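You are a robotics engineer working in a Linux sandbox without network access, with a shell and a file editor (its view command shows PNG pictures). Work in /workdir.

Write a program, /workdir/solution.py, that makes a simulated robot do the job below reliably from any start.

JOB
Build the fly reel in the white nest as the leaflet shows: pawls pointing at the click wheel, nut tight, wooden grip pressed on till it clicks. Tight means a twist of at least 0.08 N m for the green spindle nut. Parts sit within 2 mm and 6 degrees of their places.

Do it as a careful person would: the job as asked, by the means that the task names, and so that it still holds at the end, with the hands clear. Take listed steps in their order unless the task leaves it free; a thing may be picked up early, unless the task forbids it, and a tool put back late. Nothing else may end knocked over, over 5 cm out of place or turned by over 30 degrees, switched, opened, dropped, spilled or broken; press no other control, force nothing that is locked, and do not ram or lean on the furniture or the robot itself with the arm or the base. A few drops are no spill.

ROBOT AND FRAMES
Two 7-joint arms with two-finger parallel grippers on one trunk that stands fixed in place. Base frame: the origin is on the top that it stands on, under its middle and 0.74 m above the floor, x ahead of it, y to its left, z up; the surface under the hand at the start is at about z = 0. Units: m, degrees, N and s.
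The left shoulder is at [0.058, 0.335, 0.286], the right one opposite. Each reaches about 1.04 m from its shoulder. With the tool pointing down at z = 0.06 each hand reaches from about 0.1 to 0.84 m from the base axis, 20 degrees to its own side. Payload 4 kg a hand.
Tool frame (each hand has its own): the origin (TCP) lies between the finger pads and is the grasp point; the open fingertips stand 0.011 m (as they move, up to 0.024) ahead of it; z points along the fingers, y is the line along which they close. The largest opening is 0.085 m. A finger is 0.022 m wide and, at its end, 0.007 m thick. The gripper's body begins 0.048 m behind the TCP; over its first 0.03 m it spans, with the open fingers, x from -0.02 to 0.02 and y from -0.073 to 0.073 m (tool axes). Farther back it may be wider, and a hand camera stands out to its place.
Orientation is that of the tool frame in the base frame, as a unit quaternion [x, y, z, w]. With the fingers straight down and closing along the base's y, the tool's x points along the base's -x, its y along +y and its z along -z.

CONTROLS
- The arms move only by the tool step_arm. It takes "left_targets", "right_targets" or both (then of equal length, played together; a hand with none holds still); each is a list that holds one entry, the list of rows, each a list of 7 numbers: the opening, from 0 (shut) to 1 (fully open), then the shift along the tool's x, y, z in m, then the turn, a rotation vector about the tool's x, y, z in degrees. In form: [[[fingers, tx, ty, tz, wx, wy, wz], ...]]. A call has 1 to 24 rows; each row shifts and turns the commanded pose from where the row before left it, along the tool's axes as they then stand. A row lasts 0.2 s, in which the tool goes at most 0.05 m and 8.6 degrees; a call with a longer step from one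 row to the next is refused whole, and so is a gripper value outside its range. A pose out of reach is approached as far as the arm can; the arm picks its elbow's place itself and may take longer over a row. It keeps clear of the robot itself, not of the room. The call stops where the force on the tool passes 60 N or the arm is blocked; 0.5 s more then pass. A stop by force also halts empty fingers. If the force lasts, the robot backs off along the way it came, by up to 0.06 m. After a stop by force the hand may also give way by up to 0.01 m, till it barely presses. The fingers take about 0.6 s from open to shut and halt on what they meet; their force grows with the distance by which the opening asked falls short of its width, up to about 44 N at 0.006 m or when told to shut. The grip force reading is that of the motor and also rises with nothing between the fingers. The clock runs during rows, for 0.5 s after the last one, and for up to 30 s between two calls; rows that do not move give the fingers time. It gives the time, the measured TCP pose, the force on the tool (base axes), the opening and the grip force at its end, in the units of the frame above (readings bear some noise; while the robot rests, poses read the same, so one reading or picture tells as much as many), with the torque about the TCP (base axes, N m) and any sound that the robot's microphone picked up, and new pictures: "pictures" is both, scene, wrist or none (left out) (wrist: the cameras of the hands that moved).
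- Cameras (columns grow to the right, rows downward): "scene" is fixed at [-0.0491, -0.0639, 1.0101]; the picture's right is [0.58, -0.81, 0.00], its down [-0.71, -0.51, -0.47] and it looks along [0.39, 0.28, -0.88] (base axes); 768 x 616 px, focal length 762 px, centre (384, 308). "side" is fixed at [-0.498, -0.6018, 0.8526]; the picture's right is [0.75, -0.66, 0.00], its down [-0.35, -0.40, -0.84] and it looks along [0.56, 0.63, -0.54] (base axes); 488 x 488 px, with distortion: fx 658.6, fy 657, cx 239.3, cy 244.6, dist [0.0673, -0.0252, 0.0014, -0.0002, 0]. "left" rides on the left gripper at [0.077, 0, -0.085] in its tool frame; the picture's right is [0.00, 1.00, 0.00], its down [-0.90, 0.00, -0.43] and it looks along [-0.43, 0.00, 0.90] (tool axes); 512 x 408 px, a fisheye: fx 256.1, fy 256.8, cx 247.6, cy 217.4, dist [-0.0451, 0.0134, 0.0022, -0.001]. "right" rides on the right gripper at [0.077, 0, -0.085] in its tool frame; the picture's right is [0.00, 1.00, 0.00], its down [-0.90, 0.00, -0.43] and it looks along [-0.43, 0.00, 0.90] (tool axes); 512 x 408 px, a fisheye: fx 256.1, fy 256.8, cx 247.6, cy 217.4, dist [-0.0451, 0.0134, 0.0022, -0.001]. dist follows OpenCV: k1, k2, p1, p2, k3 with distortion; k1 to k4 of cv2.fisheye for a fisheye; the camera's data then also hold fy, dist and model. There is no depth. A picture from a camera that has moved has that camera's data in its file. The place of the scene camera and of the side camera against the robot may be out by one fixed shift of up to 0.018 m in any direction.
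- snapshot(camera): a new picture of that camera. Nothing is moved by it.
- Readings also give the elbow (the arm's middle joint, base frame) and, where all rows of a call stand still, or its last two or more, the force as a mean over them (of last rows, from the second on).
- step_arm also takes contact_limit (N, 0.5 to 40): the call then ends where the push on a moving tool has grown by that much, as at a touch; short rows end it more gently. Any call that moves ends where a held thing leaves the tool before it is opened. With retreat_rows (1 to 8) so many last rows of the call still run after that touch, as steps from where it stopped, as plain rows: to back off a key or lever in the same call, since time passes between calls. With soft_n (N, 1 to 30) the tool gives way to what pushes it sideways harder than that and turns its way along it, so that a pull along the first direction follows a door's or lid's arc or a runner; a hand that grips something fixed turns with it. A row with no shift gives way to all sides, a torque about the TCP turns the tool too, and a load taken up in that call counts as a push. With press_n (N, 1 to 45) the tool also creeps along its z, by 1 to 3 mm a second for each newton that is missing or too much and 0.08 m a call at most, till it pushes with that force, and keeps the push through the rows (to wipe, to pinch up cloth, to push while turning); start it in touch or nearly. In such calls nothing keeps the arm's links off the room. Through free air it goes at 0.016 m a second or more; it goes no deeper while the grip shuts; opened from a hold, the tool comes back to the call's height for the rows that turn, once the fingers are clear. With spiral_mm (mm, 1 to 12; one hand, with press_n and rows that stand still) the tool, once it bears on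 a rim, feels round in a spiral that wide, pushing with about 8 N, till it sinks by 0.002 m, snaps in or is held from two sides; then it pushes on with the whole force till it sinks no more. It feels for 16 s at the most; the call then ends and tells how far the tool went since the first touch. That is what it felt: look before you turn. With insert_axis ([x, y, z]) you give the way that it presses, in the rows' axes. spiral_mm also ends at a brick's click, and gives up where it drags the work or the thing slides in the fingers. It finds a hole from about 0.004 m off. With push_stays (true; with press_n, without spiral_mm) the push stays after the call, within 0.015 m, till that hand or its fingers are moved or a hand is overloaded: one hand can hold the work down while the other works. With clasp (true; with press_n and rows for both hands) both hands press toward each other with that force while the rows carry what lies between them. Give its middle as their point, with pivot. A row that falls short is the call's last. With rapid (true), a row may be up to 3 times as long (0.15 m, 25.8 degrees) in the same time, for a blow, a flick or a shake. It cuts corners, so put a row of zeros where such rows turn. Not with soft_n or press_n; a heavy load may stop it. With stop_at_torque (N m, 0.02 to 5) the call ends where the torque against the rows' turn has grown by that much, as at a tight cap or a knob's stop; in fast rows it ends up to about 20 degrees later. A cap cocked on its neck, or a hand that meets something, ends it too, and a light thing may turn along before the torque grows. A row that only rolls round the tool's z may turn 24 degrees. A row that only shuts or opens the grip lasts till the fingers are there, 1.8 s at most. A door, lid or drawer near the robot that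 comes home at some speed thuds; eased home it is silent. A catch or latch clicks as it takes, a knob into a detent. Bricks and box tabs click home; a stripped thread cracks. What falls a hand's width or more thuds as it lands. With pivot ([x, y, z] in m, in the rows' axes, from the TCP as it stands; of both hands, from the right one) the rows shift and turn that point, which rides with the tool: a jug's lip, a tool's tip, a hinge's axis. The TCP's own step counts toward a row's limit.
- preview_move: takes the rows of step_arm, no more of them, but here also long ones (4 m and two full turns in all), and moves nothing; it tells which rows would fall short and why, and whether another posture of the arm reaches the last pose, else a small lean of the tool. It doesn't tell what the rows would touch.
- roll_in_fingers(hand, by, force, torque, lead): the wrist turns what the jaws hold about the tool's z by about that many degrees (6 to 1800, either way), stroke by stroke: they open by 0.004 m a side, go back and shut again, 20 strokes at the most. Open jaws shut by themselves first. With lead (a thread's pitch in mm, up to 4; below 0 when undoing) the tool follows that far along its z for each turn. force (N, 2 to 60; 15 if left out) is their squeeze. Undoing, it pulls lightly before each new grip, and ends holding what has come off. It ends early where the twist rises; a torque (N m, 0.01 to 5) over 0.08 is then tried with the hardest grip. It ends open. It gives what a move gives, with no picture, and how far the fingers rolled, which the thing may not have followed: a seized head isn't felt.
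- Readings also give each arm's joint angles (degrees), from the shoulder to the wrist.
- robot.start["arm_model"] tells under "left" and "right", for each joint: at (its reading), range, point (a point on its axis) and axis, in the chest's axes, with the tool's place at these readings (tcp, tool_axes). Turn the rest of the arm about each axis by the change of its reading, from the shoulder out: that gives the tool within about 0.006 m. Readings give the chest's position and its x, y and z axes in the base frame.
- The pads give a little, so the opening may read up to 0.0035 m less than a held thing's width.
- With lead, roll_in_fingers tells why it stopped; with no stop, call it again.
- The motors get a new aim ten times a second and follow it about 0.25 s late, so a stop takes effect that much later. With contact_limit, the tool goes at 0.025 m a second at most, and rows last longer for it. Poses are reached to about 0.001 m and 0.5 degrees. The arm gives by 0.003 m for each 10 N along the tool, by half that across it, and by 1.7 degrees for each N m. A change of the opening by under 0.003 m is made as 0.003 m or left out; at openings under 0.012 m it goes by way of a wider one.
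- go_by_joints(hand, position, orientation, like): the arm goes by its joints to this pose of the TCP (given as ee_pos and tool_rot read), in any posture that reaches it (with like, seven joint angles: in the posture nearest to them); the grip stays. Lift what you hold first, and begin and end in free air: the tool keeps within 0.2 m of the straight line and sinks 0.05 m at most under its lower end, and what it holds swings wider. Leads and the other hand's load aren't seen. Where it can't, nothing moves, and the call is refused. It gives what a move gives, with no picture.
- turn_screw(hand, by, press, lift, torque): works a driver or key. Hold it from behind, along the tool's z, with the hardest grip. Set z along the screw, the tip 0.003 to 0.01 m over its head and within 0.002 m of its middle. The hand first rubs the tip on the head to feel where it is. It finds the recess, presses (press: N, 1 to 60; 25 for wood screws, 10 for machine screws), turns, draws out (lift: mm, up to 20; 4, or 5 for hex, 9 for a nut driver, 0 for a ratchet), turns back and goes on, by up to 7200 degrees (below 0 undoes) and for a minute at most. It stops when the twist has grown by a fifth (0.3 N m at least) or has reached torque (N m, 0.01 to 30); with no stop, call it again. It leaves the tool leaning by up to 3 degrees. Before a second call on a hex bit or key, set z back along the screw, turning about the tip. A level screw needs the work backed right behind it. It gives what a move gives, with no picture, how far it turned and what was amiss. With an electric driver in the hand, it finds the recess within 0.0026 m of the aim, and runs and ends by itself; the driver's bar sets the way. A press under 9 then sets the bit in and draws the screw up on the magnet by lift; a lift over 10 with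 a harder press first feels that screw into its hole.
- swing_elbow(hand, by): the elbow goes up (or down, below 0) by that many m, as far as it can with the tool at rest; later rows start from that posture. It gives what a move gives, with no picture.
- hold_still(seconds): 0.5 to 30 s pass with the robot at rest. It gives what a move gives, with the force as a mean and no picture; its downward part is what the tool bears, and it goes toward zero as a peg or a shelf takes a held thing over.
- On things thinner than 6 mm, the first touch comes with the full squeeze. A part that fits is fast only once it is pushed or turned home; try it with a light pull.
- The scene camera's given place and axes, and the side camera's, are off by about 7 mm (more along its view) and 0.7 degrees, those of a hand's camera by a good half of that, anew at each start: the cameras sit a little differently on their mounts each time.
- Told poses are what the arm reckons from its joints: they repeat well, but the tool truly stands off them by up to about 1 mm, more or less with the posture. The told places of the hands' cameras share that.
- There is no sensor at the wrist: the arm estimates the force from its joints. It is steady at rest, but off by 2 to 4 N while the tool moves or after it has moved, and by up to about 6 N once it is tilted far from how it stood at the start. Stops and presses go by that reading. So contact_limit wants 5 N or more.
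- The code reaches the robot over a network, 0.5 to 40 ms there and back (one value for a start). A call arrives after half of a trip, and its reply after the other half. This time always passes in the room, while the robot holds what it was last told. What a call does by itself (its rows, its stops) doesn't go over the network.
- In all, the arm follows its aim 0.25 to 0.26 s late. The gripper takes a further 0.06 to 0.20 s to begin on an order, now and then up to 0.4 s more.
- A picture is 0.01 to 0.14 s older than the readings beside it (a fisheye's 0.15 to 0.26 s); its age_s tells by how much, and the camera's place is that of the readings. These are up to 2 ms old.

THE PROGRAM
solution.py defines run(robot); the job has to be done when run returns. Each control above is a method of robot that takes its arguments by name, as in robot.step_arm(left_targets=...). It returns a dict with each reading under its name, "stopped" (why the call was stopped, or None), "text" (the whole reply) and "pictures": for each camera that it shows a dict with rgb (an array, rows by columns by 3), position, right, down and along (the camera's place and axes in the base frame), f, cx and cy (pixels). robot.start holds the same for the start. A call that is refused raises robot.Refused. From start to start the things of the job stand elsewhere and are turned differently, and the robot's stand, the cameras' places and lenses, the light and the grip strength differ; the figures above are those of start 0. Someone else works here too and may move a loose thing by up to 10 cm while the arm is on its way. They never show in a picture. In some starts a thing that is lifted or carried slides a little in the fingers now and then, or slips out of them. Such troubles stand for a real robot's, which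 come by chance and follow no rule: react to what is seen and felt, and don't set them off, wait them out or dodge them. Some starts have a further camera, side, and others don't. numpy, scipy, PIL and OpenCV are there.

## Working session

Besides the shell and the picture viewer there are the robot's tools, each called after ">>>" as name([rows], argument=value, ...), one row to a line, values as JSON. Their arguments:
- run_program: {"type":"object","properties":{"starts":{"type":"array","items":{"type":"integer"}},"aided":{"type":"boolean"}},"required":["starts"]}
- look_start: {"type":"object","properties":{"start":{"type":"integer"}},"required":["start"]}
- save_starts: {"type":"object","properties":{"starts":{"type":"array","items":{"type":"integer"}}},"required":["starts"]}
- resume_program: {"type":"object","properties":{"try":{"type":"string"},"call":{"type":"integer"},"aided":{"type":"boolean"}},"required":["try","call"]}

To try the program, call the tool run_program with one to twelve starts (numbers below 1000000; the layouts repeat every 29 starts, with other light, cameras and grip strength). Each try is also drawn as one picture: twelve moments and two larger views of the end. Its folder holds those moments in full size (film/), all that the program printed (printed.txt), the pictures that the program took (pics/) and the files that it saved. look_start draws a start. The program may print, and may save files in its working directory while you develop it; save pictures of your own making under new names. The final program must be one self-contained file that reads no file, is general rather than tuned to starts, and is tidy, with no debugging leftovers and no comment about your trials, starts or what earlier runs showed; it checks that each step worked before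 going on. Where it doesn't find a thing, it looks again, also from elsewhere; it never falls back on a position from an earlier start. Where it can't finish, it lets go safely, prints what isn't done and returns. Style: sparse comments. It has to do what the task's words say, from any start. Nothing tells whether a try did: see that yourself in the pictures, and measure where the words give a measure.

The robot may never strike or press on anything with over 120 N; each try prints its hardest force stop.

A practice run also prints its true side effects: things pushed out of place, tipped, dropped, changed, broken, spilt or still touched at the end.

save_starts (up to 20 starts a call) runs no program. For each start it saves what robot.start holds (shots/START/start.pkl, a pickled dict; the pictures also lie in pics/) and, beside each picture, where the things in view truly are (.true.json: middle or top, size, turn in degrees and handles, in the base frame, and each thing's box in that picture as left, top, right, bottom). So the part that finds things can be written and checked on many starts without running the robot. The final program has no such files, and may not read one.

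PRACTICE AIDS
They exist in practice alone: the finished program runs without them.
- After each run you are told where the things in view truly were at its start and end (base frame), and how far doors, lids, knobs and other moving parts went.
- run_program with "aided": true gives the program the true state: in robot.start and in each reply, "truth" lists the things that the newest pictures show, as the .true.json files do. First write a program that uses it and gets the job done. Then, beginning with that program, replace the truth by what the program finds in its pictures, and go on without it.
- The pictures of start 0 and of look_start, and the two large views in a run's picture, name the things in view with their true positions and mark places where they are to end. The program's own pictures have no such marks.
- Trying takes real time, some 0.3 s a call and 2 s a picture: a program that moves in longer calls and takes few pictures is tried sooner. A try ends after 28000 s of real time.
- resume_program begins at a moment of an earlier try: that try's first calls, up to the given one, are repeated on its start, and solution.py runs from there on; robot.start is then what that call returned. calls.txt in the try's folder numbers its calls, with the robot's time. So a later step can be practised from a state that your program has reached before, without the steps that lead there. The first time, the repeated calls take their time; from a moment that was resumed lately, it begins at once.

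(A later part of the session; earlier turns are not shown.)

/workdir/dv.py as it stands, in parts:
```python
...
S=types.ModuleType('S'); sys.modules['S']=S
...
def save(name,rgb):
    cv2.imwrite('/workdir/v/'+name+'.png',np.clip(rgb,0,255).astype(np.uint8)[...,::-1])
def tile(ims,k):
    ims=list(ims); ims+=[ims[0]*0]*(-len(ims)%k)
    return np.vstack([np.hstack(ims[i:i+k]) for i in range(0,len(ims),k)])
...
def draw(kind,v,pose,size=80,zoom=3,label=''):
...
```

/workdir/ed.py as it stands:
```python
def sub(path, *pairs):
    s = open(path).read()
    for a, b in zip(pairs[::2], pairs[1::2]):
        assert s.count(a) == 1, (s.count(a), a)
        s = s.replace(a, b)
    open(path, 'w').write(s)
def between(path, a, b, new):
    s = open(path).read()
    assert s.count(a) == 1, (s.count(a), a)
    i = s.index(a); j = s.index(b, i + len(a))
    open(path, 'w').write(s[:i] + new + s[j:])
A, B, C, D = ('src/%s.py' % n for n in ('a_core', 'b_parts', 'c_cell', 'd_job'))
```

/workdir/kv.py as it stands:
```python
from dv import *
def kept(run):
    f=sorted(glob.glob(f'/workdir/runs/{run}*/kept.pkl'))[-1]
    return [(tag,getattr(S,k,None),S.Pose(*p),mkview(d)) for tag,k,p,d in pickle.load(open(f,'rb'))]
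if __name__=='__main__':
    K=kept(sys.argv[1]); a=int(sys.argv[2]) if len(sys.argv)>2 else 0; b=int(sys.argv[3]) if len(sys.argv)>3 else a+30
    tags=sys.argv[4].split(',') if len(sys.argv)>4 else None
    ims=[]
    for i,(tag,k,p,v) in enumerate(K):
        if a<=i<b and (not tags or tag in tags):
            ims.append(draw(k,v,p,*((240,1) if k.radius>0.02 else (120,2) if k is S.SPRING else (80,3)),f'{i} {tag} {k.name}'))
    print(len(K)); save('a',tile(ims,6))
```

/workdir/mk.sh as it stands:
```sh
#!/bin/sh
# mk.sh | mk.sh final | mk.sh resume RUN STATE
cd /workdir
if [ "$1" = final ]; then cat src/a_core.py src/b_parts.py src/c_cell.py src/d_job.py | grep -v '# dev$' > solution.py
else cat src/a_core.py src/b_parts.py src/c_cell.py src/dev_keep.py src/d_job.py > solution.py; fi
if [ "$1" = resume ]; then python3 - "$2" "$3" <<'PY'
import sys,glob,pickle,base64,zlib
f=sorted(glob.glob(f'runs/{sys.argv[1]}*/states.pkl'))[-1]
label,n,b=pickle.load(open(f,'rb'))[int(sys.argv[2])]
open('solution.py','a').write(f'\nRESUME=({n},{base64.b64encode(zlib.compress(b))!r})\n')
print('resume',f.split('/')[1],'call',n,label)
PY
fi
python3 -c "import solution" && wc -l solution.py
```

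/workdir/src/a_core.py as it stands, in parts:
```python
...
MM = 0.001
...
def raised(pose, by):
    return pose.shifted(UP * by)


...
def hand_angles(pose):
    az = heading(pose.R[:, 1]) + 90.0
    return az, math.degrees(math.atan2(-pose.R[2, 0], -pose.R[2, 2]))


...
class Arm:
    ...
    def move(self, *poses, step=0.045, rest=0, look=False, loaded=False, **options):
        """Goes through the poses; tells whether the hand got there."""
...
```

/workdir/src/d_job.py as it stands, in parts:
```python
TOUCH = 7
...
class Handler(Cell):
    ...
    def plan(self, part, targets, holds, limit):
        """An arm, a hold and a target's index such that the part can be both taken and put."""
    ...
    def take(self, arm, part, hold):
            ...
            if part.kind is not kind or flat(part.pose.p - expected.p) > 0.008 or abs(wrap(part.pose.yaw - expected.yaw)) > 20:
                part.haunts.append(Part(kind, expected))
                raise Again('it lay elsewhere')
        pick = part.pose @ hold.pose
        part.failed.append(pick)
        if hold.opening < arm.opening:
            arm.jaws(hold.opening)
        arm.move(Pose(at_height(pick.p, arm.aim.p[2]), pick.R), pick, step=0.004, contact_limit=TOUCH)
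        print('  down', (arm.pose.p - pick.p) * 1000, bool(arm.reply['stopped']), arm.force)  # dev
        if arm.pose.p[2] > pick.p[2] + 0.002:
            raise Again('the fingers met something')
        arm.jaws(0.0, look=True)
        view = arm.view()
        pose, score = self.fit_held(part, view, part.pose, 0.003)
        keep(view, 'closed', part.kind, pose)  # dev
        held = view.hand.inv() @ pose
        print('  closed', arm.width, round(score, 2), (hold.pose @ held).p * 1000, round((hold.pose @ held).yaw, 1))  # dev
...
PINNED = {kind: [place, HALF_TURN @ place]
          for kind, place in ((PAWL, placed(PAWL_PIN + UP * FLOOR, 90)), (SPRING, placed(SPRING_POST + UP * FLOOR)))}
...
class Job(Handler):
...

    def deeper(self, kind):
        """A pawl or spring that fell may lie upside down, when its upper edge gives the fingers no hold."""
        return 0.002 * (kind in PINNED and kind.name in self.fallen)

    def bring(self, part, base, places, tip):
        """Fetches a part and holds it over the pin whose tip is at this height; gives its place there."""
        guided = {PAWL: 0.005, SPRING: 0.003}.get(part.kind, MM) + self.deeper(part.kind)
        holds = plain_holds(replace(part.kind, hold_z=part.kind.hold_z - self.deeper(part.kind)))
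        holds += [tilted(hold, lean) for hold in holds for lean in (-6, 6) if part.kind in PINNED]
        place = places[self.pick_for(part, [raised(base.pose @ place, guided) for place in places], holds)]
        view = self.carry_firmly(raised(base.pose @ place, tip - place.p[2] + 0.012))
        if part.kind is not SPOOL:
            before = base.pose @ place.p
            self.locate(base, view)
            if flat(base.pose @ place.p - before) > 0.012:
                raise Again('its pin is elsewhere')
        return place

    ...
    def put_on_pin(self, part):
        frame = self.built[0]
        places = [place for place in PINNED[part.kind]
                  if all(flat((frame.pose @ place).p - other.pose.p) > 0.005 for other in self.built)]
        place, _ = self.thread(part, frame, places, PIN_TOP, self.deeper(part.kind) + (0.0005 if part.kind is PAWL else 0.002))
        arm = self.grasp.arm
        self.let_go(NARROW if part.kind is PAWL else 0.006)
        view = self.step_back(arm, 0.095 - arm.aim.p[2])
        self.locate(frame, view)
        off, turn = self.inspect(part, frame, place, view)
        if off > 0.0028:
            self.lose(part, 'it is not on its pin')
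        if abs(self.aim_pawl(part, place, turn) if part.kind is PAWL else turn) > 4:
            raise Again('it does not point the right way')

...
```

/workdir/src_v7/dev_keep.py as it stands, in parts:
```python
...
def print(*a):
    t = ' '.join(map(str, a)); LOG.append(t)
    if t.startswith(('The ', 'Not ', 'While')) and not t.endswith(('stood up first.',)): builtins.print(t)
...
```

View /workdir/v/a.png

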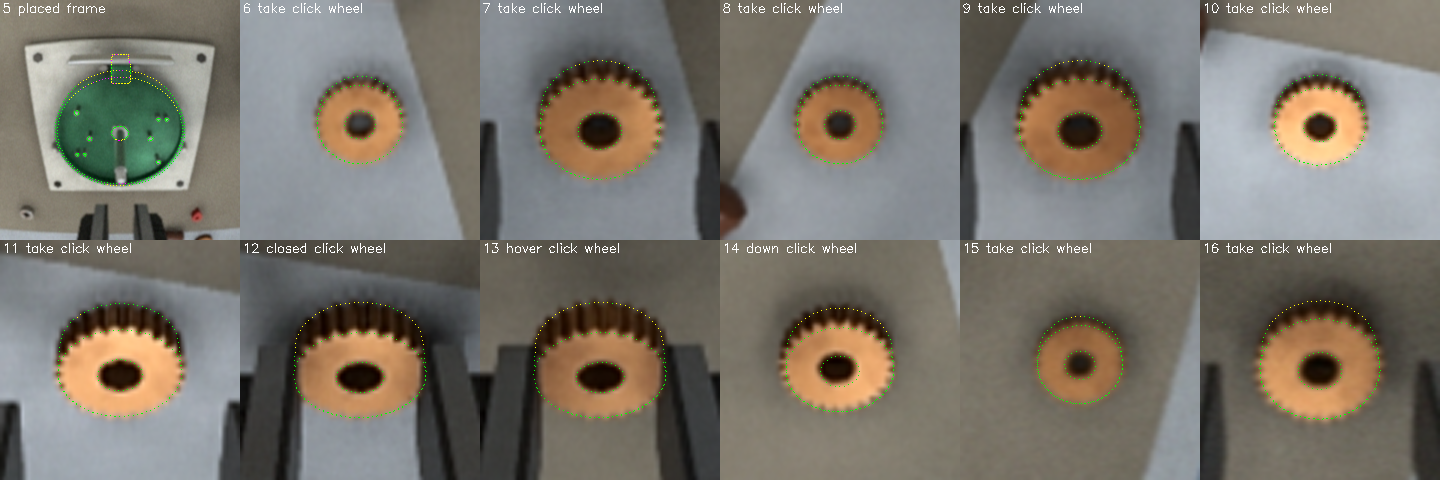

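```bash
cd /workdir && sed -n '/state 2 click/,/state 5/p' runs/055_start90/log.txt | cut -c1-220; python3 - <<'E'
import glob,re,numpy as np
v=[];w=[]
for f in sorted(glob.glob('runs/0[4-9]*/log.txt')):
    if f[5:8]<'045': continue
    for l in open(f):
        if l.startswith('plan'): plan=l.strip()
        m=re.match(r'  down \[(.*?)\] (\w+)',l)
        if m:
            d=list(map(float,m.group(1).split())); v.append(d)
            if m.group(2)=='True' or d[2]>1.5: print(f[5:16],l.strip(),plan[:60])
v=np.array(v); print(len(v),v.mean(0),v.std(0),np.abs(v).max(0))
E
python3 - <<'E'
from kv import *
K=kept('055_start83')
for i in range(36,43):
    tag,k,p,v=K[i]; print(i,tag,k.name,(p.p*1000).round(1),round(p.yaw),[(t['centre'],t['yaw'],t['tilt']) for t in v.truth if t['name']=='pawl spring' and t['centre'][0]<0.1],(v.hand.p*1000).round(1))
E
python3 kv.py 055_start83 37 43
```

```text
== state 2 click wheel call 63
plan click wheel right [75. -0.] [45. -0.] [ 0.    0.   25.68] 23 1.6 [ 24.  33. -50.  63.  25.  94. -62.]
  seen [-0.16  1.  ] 0.0 0.74
  seen [ 0.62 -0.07] 0.0 0.6
  down [0.4  0.68 2.32] False [-0.8  1.4  0.3]
The click wheel once more: the fingers met something.
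== state 3 click wheel call 72
plan click wheel right [-60.  -0.] [-60.  -0.] [ 0.    0.   25.68] 23 0.9 [ 57.  62. -49.  79.  50.  61. -40.]
  seen [-0.15 -0.25] 0.0 0.7
  seen [-0.33 -0.11] 0.0 0.58
  down [0.59 0.64 2.02] False [-1.3  0.4  0. ]
The click wheel once more: the fingers met something.
== state 4 click wheel call 78
plan click wheel right [15. 15.] [-15.  15.] [ 1.78  0.48 27.21] 23 1.1 [  71.   53.  -18.   80.   20.   50. -156.]
  seen [ 0.09 -0.23] 0.0 0.74
  seen [0.24 0.17] 0.0 0.69
  down [0.19 0.32 1.69] False [-0.7 -0.6  0.1]
  closed 0.0221 0.56 [ 0.02 -0.29 -1.76] 0.1
  carried 0.0221 0.45 [-0.14  0.03  0.  ] -0.0
  lowered [0.64 0.5  3.12] True [-1.4 -0.1  1.7] 
  seen [0.88 0.4 ] 0.0 0.59
The click wheel once more: it had to be moved first.
== state 5 click wheel call 90
045_start58 down [ 0.19 -0.31  3.6 ] True [0.6 0.4 1.7] plan pawl left [-48.  -0.] [-60.  -0.] [-6.06 -3.5  28.2 ] 1
045_start58 down [ 0.83 -0.52  1.54] False [0.6 0.3 5.7] plan pawl left [-66.  30.] [-75.  30.] [-4.   -1.07 27.76] 1
045_start58 down [-0.21  0.08  4.54] False [-1.7  1.5  2.1] plan bearing right [ 75. -30.] [ 45. -30.] [-1.07 -4.   27.7
050_start67 down [0.15 0.92 2.92] False [-0.1 -0.1  4.6] plan click wheel right [180.  -0.] [180.  -0.] [ 0.    0.   
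050_start67 down [ 0.63 -0.12  3.94] True [-0.3 -0.5  0.2] plan spring left [-51.  -0.] [-30.  -0.] [ 0.   18.17 21.36]
050_start67 down [ 1.38 -0.5  15.08] True [-0.8 -1.2  2.2] plan spring left [-71. -15.] [270. -15.] [ 1.19 18.17 24.78]
050_start67 down [ 1.27 -0.27 12.28] True [-0.2 -1.8 -0.9] plan spring left [-56.  15.] [-30.  15.] [-1.19 18.17 24.78]
050_start67 down [0.62 0.04 2.19] False [-1.4  0.7  5.9] plan spring left [-71.  -0.] [270.  -0.] [ 7.   18.17 21.36]
050_start67 down [ 1.27 -0.29 19.04] True [ 0.5 -2.6  1.1] plan spring right [143.  -0.] [150.  -0.] [ 0.   18.17 26.86
050_start67 down [ 0.56 -0.32 10.53] True [-1.6 -1.3  1.9] plan spring left [-52. -15.] [-60. -15.] [-1.19 18.17 24.78]
050_start67 down [-0.18 -0.81  1.78] False [-1.1 -1.3  6. ] plan spring left [ 37. -15.] [ 60. -15.] [-0.   -1.92 27.52]
050_start73 down [-2.17 -0.14  2.12] False [0.8 0.1 9.4] plan spring right [65. 15.] [60. 15.] [ 1.19 18.17 24.78] 47
050_start73 down [-2.19 -0.24  2.4 ] True [-0.9  3.1  4.3] plan spring right [65. 30.] [60. 30.] [ 2.72 18.17 25.3 ] 47
050_start75 down [-1.74 -0.79  7.5 ] True [-1.3  0.4  3.7] plan pawl left [223.  -0.] [ 30. -60.] [ 8.    1.19 25.5 ] 1
050_start75 down [-0.9  -0.85  7.4 ] True [-0.4  0.8  3.8] plan pawl left [222.  -0.] [ 30. -60.] [ 8.    1.19 25.5 ] 1
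050_start75 down [-0.33 -0.95  7.4 ] True [-2.1  1.6  2.5] plan pawl left [224.  -0.] [210.  -0.] [ 0.    1.19 25.5 ] 1
050_start75 down [-0.23 -1.08  7.08] True [-0.7  2.6  2.7] plan pawl left [224.  15.] [210.  15.] [ 1.92  1.19 27.52] 1
051_start73 down [0.98 0.01 1.8 ] False [-3.1  2.   2.6] plan bearing right [ 0. -0.] [-11.  -0.] [ 0.  0. 26.] 16 3.
052_start85 down [ 0.4  -0.46  1.9 ] False [ 1.1 -0.6 -0.2] plan spring left [255.  -0.] [196.  -0.] [ 0.   0.  28.7] 11
055_start83 down [0.57 1.07 1.8 ] False [ 1.1 -0.3 -0.3] plan grip right [45. -0.] [59. -0.] [ 0.   0.  36.2] 15 1.6 
055_start86 down [0.04 0.22 1.9 ] False [ 1.4 -0.6  4.5] plan grip right [43. -0.] [-30.  -0.] [ 9.5  0.  29.7] 15 7.
055_start90 down [0.4  0.68 2.32] False [-0.8  1.4  0.3] plan click wheel right [75. -0.] [45. -0.] [ 0.    0.   25.6
055_start90 down [0.59 0.64 2.02] False [-1.3  0.4  0. ] plan click wheel right [-60.  -0.] [-60.  -0.] [ 0.    0.   
055_start90 down [0.19 0.32 1.69] False [-0.7 -0.6  0.1] plan click wheel right [15. 15.] [-15.  15.] [ 1.78  0.48 27
606 [-0.01262376 -0.02052805  0.02285479] [0.59762087 0.40724388 1.49681486] [ 3.16  1.7  19.04]
36 base frame [269.1 337.2   6. ] 0 [([0.015, 0.192, 0.004], -38.0, 0)] [247.2 306.2  96.3]
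37 placed spring [247.6 305.8  10. ] 0 [([0.015, 0.192, 0.004], -38.0, 0)] [247.2 306.2  96.3]
38 take spring [  3.9 177.1   0. ] 52 [([0.015, 0.192, 0.004], -38.0, 0)] [  4.2 177.6 105.5]
39 take spring [  3.5 177.2   0. ] 52 [([0.015, 0.192, 0.004], -38.0, 0)] [  3.8 177.   40.9]
40 closed spring [  8.6 176.7   0. ] 42 [([0.02, 0.187, 0.004], -48.0, 0)] [  3.2 177.8  31.7]
41 take spring [ 11.5 168.3   0. ] 39 [([0.026, 0.18, 0.004], -50.0, 0)] [  2.2 175.4 105.4]
42 take spring [ 11.7 168.4   0. ] 39 [([0.026, 0.18, 0.004], -50.0, 0)] [ 11.5 168.  105.6]
121
```

View /workdir/v/a.png

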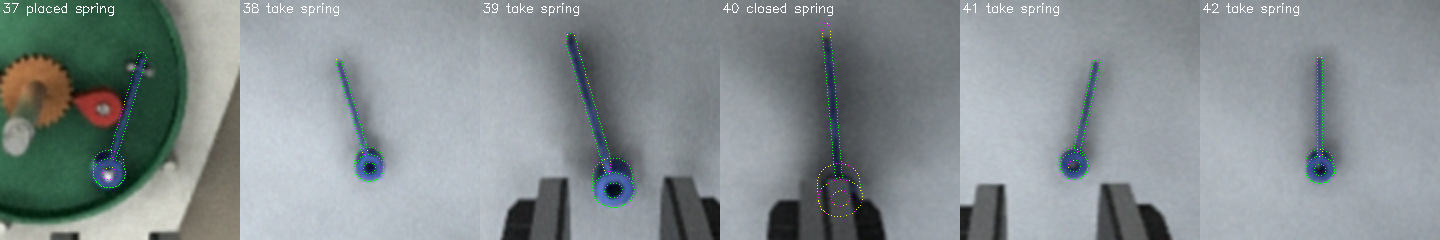

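```bash
cd /workdir && python3 - <<'E'
from ed import *
sub(D,"""        print('  down', (arm.pose.p""","""        lag = arm.pose.p[2] - pick.p[2]
        if abs(lag) > 0.0006 and not arm.reply['stopped'] and arm.force[2] < 2.5:
            arm.move(raised(arm.aim, -lag), contact_limit=TOUCH)
        print('  down', (arm.pose.p""",
"""    def deeper(self, kind):
        \"\"\"A pawl or spring that fell may lie upside down, when its upper edge gives the fingers no hold.\"\"\"
        return 0.002 * (kind in PINNED and kind.name in self.fallen)
""","""    def deeper(self, part):
        \"\"\"A pawl or spring is taken lower if it got away or fell; upside down, its upper edge gives no hold.\"\"\"
        return 0.002 * (part.kind in PINNED and (part.kind.name in self.fallen or bool(part.failed)))
""",
"get(part.kind, MM) + self.deeper(part.kind)","get(part.kind, MM) + self.deeper(part)","- self.deeper(part.kind)","- self.deeper(part)","PIN_TOP, self.deeper(part.kind)","PIN_TOP, self.deeper(part)")
E
./mk.sh
```

```text
1738 solution.py
```

>>> run_program(starts=[87,89,91,92,93,95,96,97], aided=true)

```text
start 87: the program ran to its end; ended at 799 s after 353 calls; force stops 0; side effects: none; picture: runs/057_start87/film.png
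truly, at the start (base frame, m): fly reel frame middle [0.329, 0.415, 0.031], turned -99.0 degrees; bronze click wheel middle [0.344, 0.135, 0.004], turned 94.0 degrees; red pawl middle [0.257, 0.149, 0.004], turned -44.0 degrees; pawl spring middle [0.421, 0.249, 0.004], turned 34.0 degrees; small spool bearing middle [0.218, 0.479, 0.004], turned 149.0 degrees; red pawl middle [0.152, -0.003, 0.004], turned 71.0 degrees; pawl spring middle [0.051, 0.146, 0.004], turned -67.0 degrees; small spool bearing middle [0.162, 0.37, 0.004], turned -4.0 degrees; brass bearing spacer middle [0.399, 0.149, 0.007], turned -148.0 degrees; fly reel spool middle [0.403, 0.02, 0.02], turned 77.0 degrees; green spindle nut middle [0.186, 0.21, 0.007], turned -108.0 degrees; wooden grip middle [0.119, 0.198, 0.007], turned 143.0 degrees; knurled rotor nut middle [0.372, -0.081, 0.007], turned -84.0 degrees; rusty bearing middle [0.303, -0.088, 0.006], turned -84.0 degrees; winged drag nut middle [0.427, -0.125, 0.01], turned -84.0 degrees; bearing retainer middle [0.359, -0.142, 0.005], turned -84.0 degrees
truly, at the end (base frame, m): fly reel frame middle [0.304, 0.26, 0.037], turned -83.0 degrees; bronze click wheel middle [0.297, 0.259, 0.015], turned 116.0 degrees; red pawl middle [0.299, 0.238, 0.014], turned -81.0 degrees; pawl spring middle [0.296, 0.29, 0.014], turned 97.0 degrees; small spool bearing middle [0.296, 0.259, 0.045], turned 112.0 degrees; red pawl middle [0.294, 0.28, 0.014], turned 99.0 degrees; pawl spring middle [0.296, 0.227, 0.014], turned -84.0 degrees; small spool bearing middle [0.296, 0.259, 0.023], turned -27.0 degrees; brass bearing spacer middle [0.296, 0.258, 0.034], turned -127.0 degrees; fly reel spool middle [0.296, 0.259, 0.042], turned -83.0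 degrees; green spindle nut middle [0.296, 0.259, 0.066], turned -120.0 degrees; wooden grip middle [0.301, 0.22, 0.061], turned 122.0 degrees; care kit leaflet middle [0.448, 0.838, 0.133], turned -84.0 degrees; care kit case middle [0.196, 0.766, 0.012], turned -84.0 degrees; pink swab carton middle [0.007, 0.789, 0.031], turned -84.0 degrees; white oiler middle [0.015, 0.721, 0.04], turned -84.0 degrees
The bearing once more: it had to be moved first.
The bearing once more: it had to be moved first.
The fly reel is built.
The verdict: 11 seen; frame z 0.037 tilt 0 odd: []

start 89: the program ran to its end; ended at 1086 s after 415 calls; force stops 0; side effects: none; picture: runs/057_start89/film.png
truly, at the start (base frame, m): fly reel frame middle [0.31, 0.289, 0.031], turned 3.0 degrees; bronze click wheel middle [0.219, 0.065, 0.004], turned -128.0 degrees; red pawl middle [0.168, -0.001, 0.004], turned -35.0 degrees; pawl spring middle [0.219, 0.196, 0.004], turned -3.0 degrees; small spool bearing middle [0.269, -0.06, 0.004], turned 60.0 degrees; red pawl middle [0.19, -0.083, 0.004], turned -58.0 degrees; pawl spring middle [0.087, 0.042, 0.004], turned -175.0 degrees; small spool bearing middle [0.201, 0.142, 0.004], turned 52.0 degrees; brass bearing spacer middle [0.45, 0.272, 0.007], turned -21.0 degrees; fly reel spool middle [0.424, -0.068, 0.02], turned 67.0 degrees; green spindle nut middle [0.139, 0.084, 0.007], turned -92.0 degrees; wooden grip middle [0.266, 0.038, 0.007], turned -30.0 degrees; fly reel leaflet middle [0.627, 0.055, 0.133], turned -95.0 degrees; care kit case middle [0.358, 0.598, 0.012], turned -95.0 degrees; care kit leaflet middle [0.62, 0.618, 0.133], turned -95.0 degrees; purple disc box middle [0.161, 0.481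, 0.022], turned -95.0 degrees
truly, at the end (base frame, m): fly reel frame middle [0.362, 0.08, 0.037], turned -96.0 degrees; bronze click wheel middle [0.354, 0.081, 0.015], turned -120.0 degrees; red pawl middle [0.352, 0.06, 0.014], turned -95.0 degrees; pawl spring middle [0.347, 0.05, 0.014], turned -96.0 degrees; small spool bearing middle [0.354, 0.081, 0.023], turned 86.0 degrees; red pawl middle [0.356, 0.102, 0.014], turned 84.0 degrees; pawl spring middle [0.361, 0.111, 0.014], turned 85.0 degrees; small spool bearing middle [0.354, 0.081, 0.045], turned 33.0 degrees; brass bearing spacer middle [0.354, 0.081, 0.034], turned -57.0 degrees; fly reel spool middle [0.354, 0.081, 0.041], turned -96.0 degrees; green spindle nut middle [0.354, 0.081, 0.066], turned -69.0 degrees; wooden grip middle [0.35, 0.042, 0.061], turned -51.0 degrees; gear brush middle [0.19, 0.791, 0.045], turned -95.0 degrees; green cleaner flask middle [0.196, 0.847, 0.04], turned -95.0 degrees; pink swab carton middle [0.178, 0.658, 0.031], turned -95.0 degrees; white oiler middle [0.171, 0.59, 0.04], turned -95.0 degrees
The frame once more: it lay elsewhere.
The frame once more: it slipped out of the fingers.
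The spring once more: it had to be moved first.
The spring once more: it slipped out of the fingers.
The fly reel is built.
The verdict: 11 seen; frame z 0.037 tilt 0 odd: []

start 91: the program ran to its end; ended at 850 s after 372 calls; force stops 0; side effects: none; picture: runs/057_start91/film.png
truly, at the start (base frame, m): fly reel frame middle [0.395, 0.183, 0.031], turned 80.0 degrees; bronze click wheel middle [0.217, 0.014, 0.004], turned -87.0 degrees; red pawl middle [0.182, -0.021, 0.004], turned -22.0 degrees; pawl spring middle [0.196, 0.062, 0.004], turned -87.0 degrees; small spool bearing middle [0.178, 0.12, 0.004], turned 54.0 degrees; red pawl middle [0.071, 0.036, 0.004], turned -65.0 degrees; pawl spring middle [0.207, -0.084, 0.004], turned 21.0 degrees; small spool bearing middle [0.329, 0.299, 0.004], turned 53.0 degrees; brass bearing spacer middle [0.227, 0.235, 0.007], turned 46.0 degrees; fly reel spool middle [0.346, -0.113, 0.02], turned -139.0 degrees; green spindle nut middle [0.232, 0.154, 0.007], turned 69.0 degrees; wooden grip middle [0.146, 0.016, 0.007], turned -154.0 degrees; knurled rotor nut middle [0.321, -0.288, 0.007], turned -97.0 degrees; winged drag nut middle [0.365, -0.343, 0.01], turned -97.0 degrees; fly reel leaflet middle [0.594, 0.027, 0.133], turned -97.0 degrees; rusty bearing middle [0.252, -0.279, 0.006], turned -97.0 degrees
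truly, at the end (base frame, m): fly reel frame middle [0.33, 0.059, 0.037], turned -96.0 degrees; bronze click wheel middle [0.323, 0.06, 0.015], turned -63.0 degrees; red pawl middle [0.325, 0.081, 0.014], turned 84.0 degrees; pawl spring middle [0.315, 0.029, 0.014], turned -96.0 degrees; small spool bearing middle [0.323, 0.06, 0.023], turned 33.0 degrees; pawl spring middle [0.33, 0.09, 0.014], turned 84.0 degrees; small spool bearing middle [0.323, 0.06, 0.045], turned 48.0 degrees; brass bearing spacer middle [0.322, 0.06, 0.034], turned 40.0 degrees; fly reel spool middle [0.323, 0.06, 0.041], turned -96.0 degrees; green spindle nut middle [0.323, 0.06, 0.066], turned 41.0 degrees; wooden grip middle [0.319, 0.022, 0.062], turned 145.0 degrees; gear brush middle [0.177, 0.774, 0.045], turned -97.0 degrees; green cleaner flask middle [0.183, 0.83, 0.04], turned -97.0 degrees; orange wax stick middle [0.249, 0.785, 0.028], turned -97.0 degrees; yellow grease jar middle [0.17, 0.715, 0.021], turned -97.0 degrees; pink swab carton middle [0.161, 0.641, 0.031], turned -97.0 degrees
The pawl once more: it had to be moved first.
The spring once more: it was not where it had been seen.
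The grip once more: it had to be moved first.
The fly reel is built.
The verdict: 11 seen; frame z 0.037 tilt 0 odd: []

start 92: the program ran to its end; ended at 1012 s after 467 calls; force stops 0; side effects: fly nut on the floor; picture: runs/057_start92/film.png
truly, at the start (base frame, m): fly reel frame middle [0.237, 0.342, 0.031], turned 34.0 degrees; bronze click wheel middle [0.222, -0.038, 0.004], turned -108.0 degrees; red pawl middle [0.373, -0.02, 0.004], turned 49.0 degrees; pawl spring middle [0.107, 0.094, 0.004], turned 84.0 degrees; small spool bearing middle [0.205, 0.223, 0.004], turned 109.0 degrees; red pawl middle [0.269, -0.113, 0.004], turned -103.0 degrees; pawl spring middle [0.109, 0.2, 0.004], turned 95.0 degrees; small spool bearing middle [0.041, 0.144, 0.004], turned -167.0 degrees; brass bearing spacer middle [0.199, 0.082, 0.007], turned -25.0 degrees; fly reel spool middle [0.362, -0.116, 0.02], turned -108.0 degrees; green spindle nut middle [0.267, 0.222, 0.007], turned -83.0 degrees; wooden grip middle [0.438, 0.104, 0.007], turned 25.0 degrees; care kit leaflet middle [0.48, 0.683, 0.133], turned -86.0 degrees; fly reel leaflet middle [0.579, 0.061, 0.133], turned -86.0 degrees; care kit case middle [0.225, 0.621, 0.012], turned -86.0 degrees; knurled rotor nut middle [0.368, -0.231, 0.007], turned -86.0 degrees
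truly, at the end (base frame, m): fly reel frame middle [0.313, 0.111, 0.037], turned -86.0 degrees; bronze click wheel middle [0.305, 0.11, 0.016], turned -89.0 degrees; red pawl middle [0.304, 0.131, 0.014], turned 94.0 degrees; pawl spring middle [0.307, 0.142, 0.014], turned 94.0 degrees; small spool bearing middle [0.305, 0.111, 0.023], turned 99.0 degrees; red pawl middle [0.306, 0.089, 0.014], turned -86.0 degrees; pawl spring middle [0.303, 0.079, 0.014], turned -86.0 degrees; small spool bearing middle [0.305, 0.111, 0.045], turned 166.0 degrees; brass bearing spacer middle [0.305, 0.11, 0.034], turned -36.0 degrees; fly reel spool middle [0.305, 0.11, 0.041], turned -86.0 degrees; green spindle nut middle [-0.89, -0.982, -0.729], turned 75.0 degrees; wooden grip middle [0.438, 0.104, 0.007], turned 25.0 degrees; orange wax stick middle [0.096, 0.81, 0.028], turned -86.0 degrees; care kit leaflet middle [0.48, 0.683, 0.133], turned -86.0 degrees; yellow grease jar middle [0.032, 0.726, 0.021], turned -86.0 degrees; care kit case middle [0.225, 0.621, 0.012], turned -86.0 degrees
The nut once more: it fell off the spindle.
The nut once more: it lay elsewhere.
The nut once more: it lay elsewhere.
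The nut once more: it lay elsewhere.
The nut once more: it lay elsewhere.
The nut once more: it could not be gripped.
The nut once more: it lay elsewhere.
The nut once more: it lay elsewhere.
The nut once more: it fell off the spindle.
Not done: no nut is to be seen. Still to fit: nut, grip
The verdict: 11 seen; frame z 0.037 tilt 0 odd: [('green spindle nut', np.float64(1803.8), 0, 90), ('wooden grip', np.float64(144.7), 0, 86)]

start 93: the program ran to its end; ended at 827 s after 327 calls; force stops 0; side effects: none; picture: runs/057_start93/film.png
truly, at the start (base frame, m): fly reel frame middle [0.434, 0.241, 0.031], turned 169.0 degrees; bronze click wheel middle [0.238, 0.082, 0.004], turned -158.0 degrees; red pawl middle [0.176, -0.047, 0.004], turned 148.0 degrees; pawl spring middle [0.106, 0.184, 0.004], turned 42.0 degrees; small spool bearing middle [0.268, 0.235, 0.004], turned -120.0 degrees; red pawl middle [0.107, -0.155, 0.004], turned -14.0 degrees; pawl spring middle [0.324, -0.028, 0.004], turned 76.0 degrees; small spool bearing middle [0.155, 0.128, 0.004], turned 10.0 degrees; brass bearing spacer middle [0.458, -0.037, 0.007], turned 96.0 degrees; fly reel spool middle [0.344, -0.122, 0.02], turned -34.0 degrees; green spindle nut middle [0.126, 0.078, 0.007], turned -169.0 degrees; wooden grip middle [0.242, 0.158, 0.007], turned 13.0 degrees; fly reel leaflet middle [0.614, 0.054, 0.133], turned -94.0 degrees; care kit case middle [0.333, 0.59, 0.012], turned -94.0 degrees; knurled rotor nut middle [0.357, -0.274, 0.007], turned -94.0 degrees; care kit leaflet middle [0.594, 0.617, 0.133], turned -94.0 degrees
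truly, at the end (base frame, m): fly reel frame middle [0.349, 0.074, 0.037], turned -94.0 degrees; bronze click wheel middle [0.342, 0.074, 0.015], turned -147.0 degrees; red pawl middle [0.343, 0.095, 0.014], turned 87.0 degrees; pawl spring middle [0.335, 0.043, 0.014], turned -93.0 degrees; small spool bearing middle [0.341, 0.075, 0.023], turned -140.0 degrees; red pawl middle [0.34, 0.053, 0.014], turned -94.0 degrees; pawl spring middle [0.347, 0.105, 0.014], turned 85.0 degrees; small spool bearing middle [0.341, 0.074, 0.045], turned -24.0 degrees; brass bearing spacer middle [0.341, 0.074, 0.034], turned 123.0 degrees; fly reel spool middle [0.341, 0.074, 0.041], turned -94.0 degrees; green spindle nut middle [0.341, 0.074, 0.066], turned 161.0 degrees; wooden grip middle [0.339, 0.036, 0.061], turned -32.0 degrees; orange wax stick middle [0.232, 0.795, 0.028], turned -94.0 degrees; surf reel spool middle [0.325, -0.572, 0.025], turned -94.0 degrees; scrap tray middle [0.201, -0.566, 0.011], turned -94.0 degrees; care kit case middle [0.333, 0.59, 0.012], turned -94.0 degrees
The fly reel is built.
The verdict: 11 seen; frame z 0.037 tilt 0 odd: []

start 95: the program ran to its end; ended at 919 s after 393 calls; force stops 0; side effects: none; picture: runs/057_start95/film.png
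truly, at the start (base frame, m): fly reel frame middle [0.375, 0.25, 0.031], turned 70.0 degrees; bronze click wheel middle [0.106, -0.024, 0.004], turned 23.0 degrees; red pawl middle [0.296, -0.082, 0.004], turned 155.0 degrees; pawl spring middle [0.28, -0.216, 0.004], turned -112.0 degrees; small spool bearing middle [0.166, 0.337, 0.004], turned -89.0 degrees; red pawl middle [0.259, -0.084, 0.004], turned 41.0 degrees; pawl spring middle [0.177, -0.022, 0.004], turned -109.0 degrees; small spool bearing middle [0.395, 0.147, 0.004], turned -79.0 degrees; brass bearing spacer middle [0.471, 0.107, 0.007], turned 20.0 degrees; fly reel spool middle [0.392, -0.11, 0.02], turned -93.0 degrees; green spindle nut middle [0.123, 0.174, 0.007], turned 124.0 degrees; wooden grip middle [0.229, 0.196, 0.007], turned -56.0 degrees; fly reel leaflet middle [0.608, 0.045, 0.133], turned -95.0 degrees; winged drag nut middle [0.389, -0.331, 0.01], turned -95.0 degrees; knurled rotor nut middle [0.344, -0.277, 0.007], turned -95.0 degrees; bearing retainer middle [0.318, -0.335, 0.005], turned -95.0 degrees
truly, at the end (base frame, m): fly reel frame middle [0.344, 0.069, 0.037], turned -95.0 degrees; bronze click wheel middle [0.336, 0.069, 0.015], turned 64.0 degrees; red pawl middle [0.334, 0.049, 0.014], turned -97.0 degrees; pawl spring middle [0.342, 0.1, 0.014], turned 85.0 degrees; small spool bearing middle [0.336, 0.07, 0.045], turned -123.0 degrees; red pawl middle [0.338, 0.09, 0.014], turned 84.0 degrees; pawl spring middle [0.329, 0.039, 0.014], turned -95.0 degrees; small spool bearing middle [0.336, 0.07, 0.023], turned -100.0 degrees; brass bearing spacer middle [0.336, 0.07, 0.034], turned 8.0 degrees; fly reel spool middle [0.336, 0.07, 0.041], turned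 -94.0 degrees; green spindle nut middle [0.336, 0.07, 0.066], turned 110.0 degrees; wooden grip middle [0.333, 0.031, 0.061], turned -113.0 degrees; gear brush middle [0.17, 0.781, 0.045], turned -95.0 degrees; green cleaner flask middle [0.176, 0.837, 0.04], turned -95.0 degrees; orange wax stick middle [0.242, 0.794, 0.028], turned -95.0 degrees; white oiler middle [0.152, 0.58, 0.04], turned -95.0 degrees
The click wheel once more: it had to be moved first.
The bearing once more: the fingers met something.
The spacer once more: it was not where it had been seen.
The bearing once more: it had to be moved first.
The grip once more: it had to be moved first.
The fly reel is built.
The verdict: 11 seen; frame z 0.037 tilt 0 odd: []

start 96: the program ran to its end; ended at 771 s after 308 calls; force stops 0; side effects: none; picture: runs/057_start96/film.png
truly, at the start (base frame, m): fly reel frame middle [0.398, 0.245, 0.031], turned 166.0 degrees; bronze click wheel middle [0.104, 0.061, 0.004], turned -5.0 degrees; red pawl middle [0.242, -0.201, 0.004], turned -121.0 degrees; pawl spring middle [0.264, -0.136, 0.004], turned -88.0 degrees; small spool bearing middle [0.31, 0.323, 0.004], turned 164.0 degrees; red pawl middle [0.137, -0.071, 0.004], turned -20.0 degrees; pawl spring middle [0.456, 0.11, 0.004], turned -146.0 degrees; small spool bearing middle [0.148, 0.182, 0.004], turned 28.0 degrees; brass bearing spacer middle [0.11, 0.262, 0.007], turned -125.0 degrees; fly reel spool middle [0.379, -0.1, 0.02], turned -123.0 degrees; green spindle nut middle [0.202, 0.028, 0.007], turned 73.0 degrees; wooden grip middle [0.235, 0.141, 0.007], turned 71.0 degrees; fly reel leaflet middle [0.604, 0.031, 0.133], turned -96.0 degrees; knurled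 rotor nut middle [0.335, -0.287, 0.007], turned -96.0 degrees; rusty bearing middle [0.266, -0.28, 0.006], turned -96.0 degrees; care kit leaflet middle [0.603, 0.594, 0.133], turned -96.0 degrees
truly, at the end (base frame, m): fly reel frame middle [0.34, 0.059, 0.037], turned -97.0 degrees; bronze click wheel middle [0.332, 0.06, 0.015], turned 33.0 degrees; red pawl middle [0.33, 0.04, 0.014], turned -97.0 degrees; pawl spring middle [0.34, 0.091, 0.014], turned 84.0 degrees; small spool bearing middle [0.333, 0.061, 0.045], turned 156.0 degrees; red pawl middle [0.335, 0.081, 0.014], turned 84.0 degrees; pawl spring middle [0.325, 0.03, 0.014], turned -97.0 degrees; small spool bearing middle [0.332, 0.061, 0.023], turned 7.0 degrees; brass bearing spacer middle [0.332, 0.06, 0.034], turned -163.0 degrees; fly reel spool middle [0.332, 0.061, 0.041], turned -99.0 degrees; green spindle nut middle [0.332, 0.06, 0.066], turned 48.0 degrees; wooden grip middle [0.326, 0.023, 0.061], turned 70.0 degrees; yellow grease jar middle [0.169, 0.714, 0.021], turned -96.0 degrees; pink swab carton middle [0.162, 0.639, 0.031], turned -96.0 degrees; surf reel spool middle [0.294, -0.585, 0.025], turned -96.0 degrees; white oiler middle [0.154, 0.571, 0.04], turned -96.0 degrees
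The spacer once more: it had to be moved first.
The fly reel is built.
The verdict: 11 seen; frame z 0.037 tilt 0 odd: [('wooden grip', np.float64(1.7), 0, 1)]

start 97: the program ran to its end; ended at 769 s after 306 calls; force stops 0; side effects: none; picture: runs/057_start97/film.png
truly, at the start (base frame, m): fly reel frame middle [0.381, 0.29, 0.031], turned -81.0 degrees; bronze click wheel middle [0.228, -0.023, 0.004], turned -124.0 degrees; red pawl middle [0.207, 0.039, 0.004], turned -53.0 degrees; pawl spring middle [0.193, 0.204, 0.004], turned 60.0 degrees; small spool bearing middle [0.224, 0.38, 0.004], turned -7.0 degrees; red pawl middle [0.23, -0.164, 0.004], turned -162.0 degrees; pawl spring middle [0.285, 0.176, 0.004], turned 52.0 degrees; small spool bearing middle [0.441, 0.087, 0.004], turned -91.0 degrees; brass bearing spacer middle [0.419, 0.168, 0.007], turned 163.0 degrees; fly reel spool middle [0.333, -0.167, 0.02], turned -59.0 degrees; green spindle nut middle [0.112, 0.094, 0.007], turned -145.0 degrees; wooden grip middle [0.299, -0.018, 0.007], turned 148.0 degrees; fly reel leaflet middle [0.578, -0.004, 0.133], turned -93.0 degrees; knurled rotor nut middle [0.353, -0.264, 0.007], turned -94.0 degrees; care kit case middle [0.323, 0.6, 0.012], turned -94.0 degrees; rusty bearing middle [0.283, -0.259, 0.006], turned -94.0 degrees
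truly, at the end (base frame, m): fly reel frame middle [0.344, 0.082, 0.037], turned -92.0 degrees; bronze click wheel middle [0.336, 0.082, 0.015], turned -96.0 degrees; red pawl middle [0.335, 0.061, 0.014], turned -92.0 degrees; pawl spring middle [0.331, 0.051, 0.014], turned -92.0 degrees; small spool bearing middle [0.336, 0.083, 0.045], turned -24.0 degrees; red pawl middle [0.337, 0.103, 0.014], turned 89.0 degrees; pawl spring middle [0.341, 0.113, 0.014], turned 88.0 degrees; small spool bearing middle [0.336, 0.083, 0.023], turned -78.0 degrees; brass bearing spacer middle [0.336, 0.082, 0.034], turned 176.0 degrees; fly reel spool middle [0.336, 0.082, 0.041], turned -93.0 degrees; green spindle nut middle [0.336, 0.082, 0.066], turned -175.0 degrees; wooden grip middle [0.334, 0.044, 0.061], turned 144.0 degrees; gear brush middle [0.15, 0.788, 0.045], turned -94.0 degrees; orange wax stick middle [0.221, 0.804, 0.028], turned -94.0 degrees; green cleaner flask middle [0.154, 0.844, 0.04], turned -94.0 degrees; yellow grease jar middle [0.146, 0.73, 0.021], turned -94.0 degrees
The spring once more: it had to be moved first.
The bearing once more: it had to be moved first.
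The fly reel is built.
The verdict: 11 seen; frame z 0.037 tilt 0 odd: []
```

```bash
cd /workdir && sed -n '/nut call/,$p' runs/057_start92/log.txt | cut -c1-200; cat > t.py <<'E'
from kv import *
K=kept('057_start92'); ims=[]
for i,(tag,k,p,v) in enumerate(K):
    if k.name=='nut' or k is S.SPOOL and tag in('base','placed'):
        T={t['name']:t for t in v.truth}
        g=lambda n:((np.array(T[n]['centre'])*1000).round().astype(int).tolist(),T[n]['tilt'],T[n]['yaw']) if n in T else None
        print(i,tag,k.name,(p.p*1000).round(1),'nut',g('green spindle nut'),'spool',g('fly reel spool'),np.round(S.hand_angles(v.hand)),(v.hand.p*1000).round(1))
        if k.name=='nut': ims.append(draw(k,v,p,80,3,f'{i} {tag}'))
save('a',tile(ims,6))
E
python3 t.py
```

```text
== state 10 nut call 240
plan nut right [15. -0.] [ 4. -0.] [ 0.    0.   26.96] 22 0.0 [ 43.  41. -29.  89.  22.  56. -60.]
  seen [-0.32 -0.23] 0.0 0.47
  seen [-0.06  0.06] 0.0 0.42
  down [ 0.26 -0.56  0.34] False [0.5 0.  0.9]
  closed 0.0211 0.37 [ 0.05 -0.18 -0.87] 0.0
  carried 0.0211 0.37 [-0.37 -0.03  0.  ] 0.0
  base [-0.33 -0.14] -0.19 0.63
   settle 10 [-0.24  0.02  0.37]
  settled [-0.22  0.07  3.57]
  placed [-2.14  1.79] -20.8 0.01
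The nut once more: it fell off the spindle.
== state 11 nut call 264
stock 2 / 2 [('nut', 172, 138, 0, 0.62), ('grip', 438, 103, 0, 0.58)]
   unwound [-58.8, 27.3, 20.3, 64.0, -8.9, 90.3, -37.9]
plan nut right [151.  -0.] [150. -60.] [ 6.    0.   25.25] 22 3.2 [ 32.  30. -32.  64.  15.  91. -56.]
  seen [-0.77  1.11] 161.7 0.36
The nut once more: it lay elsewhere.
== state 12 nut call 291
plan nut right [-47.  -0.] [-60. -60.] [ 6.    0.   25.25] 22 1.8 [ 46.  49. -55.  94.  45.  61.  37.]
  seen [ 1.56 -2.22] -167.4 0.45
The nut once more: it lay elsewhere.
== state 13 nut call 295
plan nut right [146.  -0.] [150. -60.] [ 6.    0.   25.25] 22 1.9 [  74.   36.   -3.   96.    2.   48. -125.]
  seen [-1.31  1.78] 168.3 0.38
The nut once more: it lay elsewhere.
== state 14 nut call 299
plan nut right [-46.  -0.] [-60. -60.] [ 6.    0.   25.25] 22 1.8 [ 46.  49. -53.  94.  44.  60.  32.]
  seen [ 0.86 -1.06] -168.3 0.44
The nut once more: it lay elsewhere.
== state 15 nut call 303
The nut once more: it could not be gripped.
== state 16 nut call 303
stock 2 / 2 [('nut', 172, 138, 0, 0.61), ('grip', 438, 103, 0, 0.59)]
   unwound [-59.2, 27.3, 20.0, 63.8, -8.9, 90.5, -38.0]
stock 2 / 2 [('nut', 172, 138, 0, 0.61), ('grip', 438, 103, 0, 0.59)]
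stock 2 / 2 [('nut', 172, 138, 0, 0.61), ('grip', 438, 104, 0, 0.61)]
plan nut right [-30.  -0.] [-30. -60.] [ 6.    0.   25.25] 22 3.1 [ 36.  28. -25.  64.  12.  90. -53.]
  seen [1.59 0.6 ] 167.1 0.46
The nut once more: it lay elsewhere.
== state 17 nut call 363
plan nut right [137.  -0.] [150. -60.] [ 6.    0.   25.25] 22 1.9 [  66.   37.  -15.   96.   12.   48. -116.]
  seen [-1.35  0.99] -169.8 0.37
The nut once more: it lay elsewhere.
== state 18 nut call 367
plan nut right [-33.  -0.] [-30. -60.] [ 6.    0.   25.25] 22 1.8 [ 45.  51. -58.  94.  48.  63.  21.]
  seen [ 1.09 -0.92] -8.4 0.46
  seen [-0.09 -0.76] 6.9 0.42
  down [-0.59 -0.24  0.55] False [-0.5  0.   1.6]
  closed 0.0211 0.27 [ 0.74  0.18 -0.45] 1.8
  carried 0.0211 0.18 [-1.09 -0.17 -0.  ] -17.2
  lowered [ 0.2  -0.12  3.38] True [1.2 2.5 2.7] 
  seen [-5.93  2.5 ] 0.0 0.39
The nut once more: it had to be stood up first.
== state 19 nut call 380
plan nut right [-30.  -0.] [-41.  -0.] [ 0.    0.   26.96] 22 0.0 [ 102.   64.    1.   81.   40.   86. -154.]
  seen [-0.09  0.  ] 0.0 0.53
  seen [-0.1  -0.05] 0.0 0.37
  down [0.01 0.02 0.24] False [-0.6  0.2 -0.2]
  closed 0.0211 0.25 [-0.21 -0.03 -0.36] -0.1
  carried 0.0211 0.28 [-0.14  0.23 -0.  ] 0.0
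  base [ 0.4  -0.46] 0.0 0.62
   settle 14 [-0.21  0.05  0.59]
  settled [-0.1   0.26  3.78]
  placed [-0.95  0.3 ] 5.5 0.44
  snapped by [-0.73 -0.07  3.69]
  rolled {'stopped': 'the grip shut on nothing', 'heard': 'thud, thud', 'fingers rolled': 100.0, 'strokes': 2} 0.6
  base [1.5 0.5] 0.21 0.88
  placed [ 2.15 -4.46] -10.2 0.1
The nut once more: it fell off the spindle.
== state 20 nut call 411
   unwound [58.1, 25.4, 15.0, 66.3, -6.5, 88.9, -39.2]
stock 1 / 2 [('grip', 438, 103, 0, 0.64)]
   unwound [-59.2, 27.2, 19.8, 63.8, -8.8, 90.4, -37.9]
stock 1 / 2 [('grip', 438, 103, 0, 0.64)]
stock 1 / 2 [('grip', 438, 103, 0, 0.64)]
Not done: no nut is to be seen. Still to fit: nut, grip
The verdict: 11 seen; frame z 0.037 tilt 0 odd: [('green spindle nut', np.float64(1803.8), 0, 90), ('wooden grip', np.float64(144.7), 0, 86)]
65 placed spool [305.2 110.9  21. ] nut ([267, 222, 7], 0, -83.0) spool ([305, 111, 41], 0, -86.0) [19.  0.] [305.6 111.  120.2]
66 take nut [267.1 222.1   0. ] nut ([267, 222, 7], 0, -83.0) spool ([305, 111, 41], 0, -86.0) [15.  0.] [267.8 223.  104.3]
67 take nut [267.  222.2   0. ] nut ([267, 222, 7], 0, -83.0) spool ([305, 111, 41], 0, -86.0) [15.  0.] [267.7 222.   45.3]
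68 closed nut [267.7 222.2   0. ] nut ([267, 222, 7], 0, -83.0) spool ([305, 111, 41], 0, -86.0) [15.  0.] [267.6 222.4  27.8]
69 hover nut [305.5 111.2  84.1] nut ([306, 111, 92], 0, -94.0) spool ([305, 111, 41], 0, -86.0) [4. 0.] [305.8 111.4 111.9]
70 base spool [305.  111.2  21. ] nut ([306, 111, 92], 0, -94.0) spool ([305, 111, 41], 0, -86.0) [4. 0.] [305.8 111.4 111.9]
71 release nut [304.7 111.2  68.2] nut ([305, 112, 75], 0, -96.0) spool ([305, 111, 41], 0, -86.0) [2. 0.] [305.6 111.5  95.9]
72 placed nut [303.2 113.4  64.5] nut ([172, 139, 11], 90, 51.0) spool ([305, 111, 41], 0, -86.0) [2. 0.] [305.7 111.9  91.7]
79 take nut [171.4 139.4   0. ] nut ([172, 139, 11], 90, 51.0) spool ([305, 111, 41], 0, -86.0) [151.   0.] [167.6 141.2 105.4]
80 take nut [172.9 137.1   0. ] nut ([172, 139, 11], 90, 51.0) spool ([305, 111, 41], 0, -86.0) [-47.  -0.] [176.2 134.8 105.2]
81 take nut [171.6 138.9   0. ] nut ([172, 139, 11], 90, 51.0) spool ([305, 111, 41], 0, -86.0) [145.   0.] [169.2 140.7 105. ]
82 take nut [172.5 137.9   0. ] nut ([172, 139, 11], 90, 51.0) spool ([305, 111, 41], 0, -86.0) [-46.  -0.] [175.7 134.8 104.7]
101 take nut [173.2 138.6   0. ] nut ([172, 139, 11], 90, 51.0) spool ([305, 111, 41], 0, -86.0) [-30.  -0.] [176.  135.2 104.5]
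102 take nut [171.8 139.6   0. ] nut ([172, 139, 11], 90, 51.0) spool ([305, 111, 41], 0, -86.0) [137.   0.] [168.2 143.1 105.1]
103 take nut [172.9 138.7   0. ] nut ([172, 139, 11], 90, 51.0) spool ([305, 111, 41], 0, -86.0) [-33.   0.] [176.3 137.2 105. ]
104 take nut [172.8 137.9   0. ] nut ([172, 139, 11], 90, 51.0) spool ([305, 111, 41], 0, -86.0) [-41.  -0.] [177.2 134.7  53.4]
105 closed nut [173.  137.8   0. ] nut ([171, 139, 11], 90, 57.0) spool ([305, 111, 41], 0, -86.0) [-34.  -0.] [177.3 134.6  25.7]
106 hover nut [198.1  72.8  24.8] nut ([190, 78, 29], 150, 10.0) spool ([305, 111, 41], 0, -86.0) [-31. -60.] [181.4  82.2  43.2]
107 down nut [192.4  76.4   0. ] nut ([186, 80, 7], 180, 7.0) spool ([305, 111, 41], 0, -86.0) [-31. -60.] [181.5  83.   63. ]
108 take nut [186.4  78.9   0. ] nut ([186, 80, 7], 180, 7.0) spool ([305, 111, 41], 0, -86.0) [-30.  -0.] [187.4  80.4 105.5]
109 take nut [186.3  78.9   0. ] nut ([186, 80, 7], 180, 7.0) spool ([305, 111, 41], 0, -86.0) [-30.  -0.] [186.5  79.3  46.4]
110 closed nut [185.9  78.7   0. ] nut ([185, 79, 7], 180, 7.0) spool ([305, 111, 41], 0, -86.0) [-30.  -0.] [186.3  79.1  27.3]
111 hover nut [305.2 112.3  83.4] nut ([305, 113, 91], 179, -4.0) spool ([305, 111, 41], 0, -86.0) [-41.  -0.] [305.7 112.6 110.8]
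112 base spool [304.5 110.8  21. ] nut ([305, 113, 91], 179, -4.0) spool ([305, 111, 41], 0, -86.0) [-41.  -0.] [305.7 112.6 110.8]
113 release nut [304.  110.9  68.2] nut ([304, 111, 75], 179, -3.0) spool ([305, 111, 41], 0, -86.0) [-40.  -0.] [305.2 111.1  95.5]
114 placed nut [303.4 111.3  64.5] nut ([305, 111, 74], 180, -4.0) spool ([305, 111, 41], 0, -86.0) [-40.  -0.] [305.9 110.9  91.6]
115 base spool [304.9 109.4  21. ] nut ([-890, -982, -729], 90, 75.0) spool ([305, 110, 41], 0, -86.0) [40.  1.] [303.6 108.2 131.1]
116 placed nut [300.6 106.9  58.7] nut ([-890, -982, -729], 90, 75.0) spool ([305, 110, 41], 0, -86.0) [40.  1.] [303.6 108.2 131.1]
```

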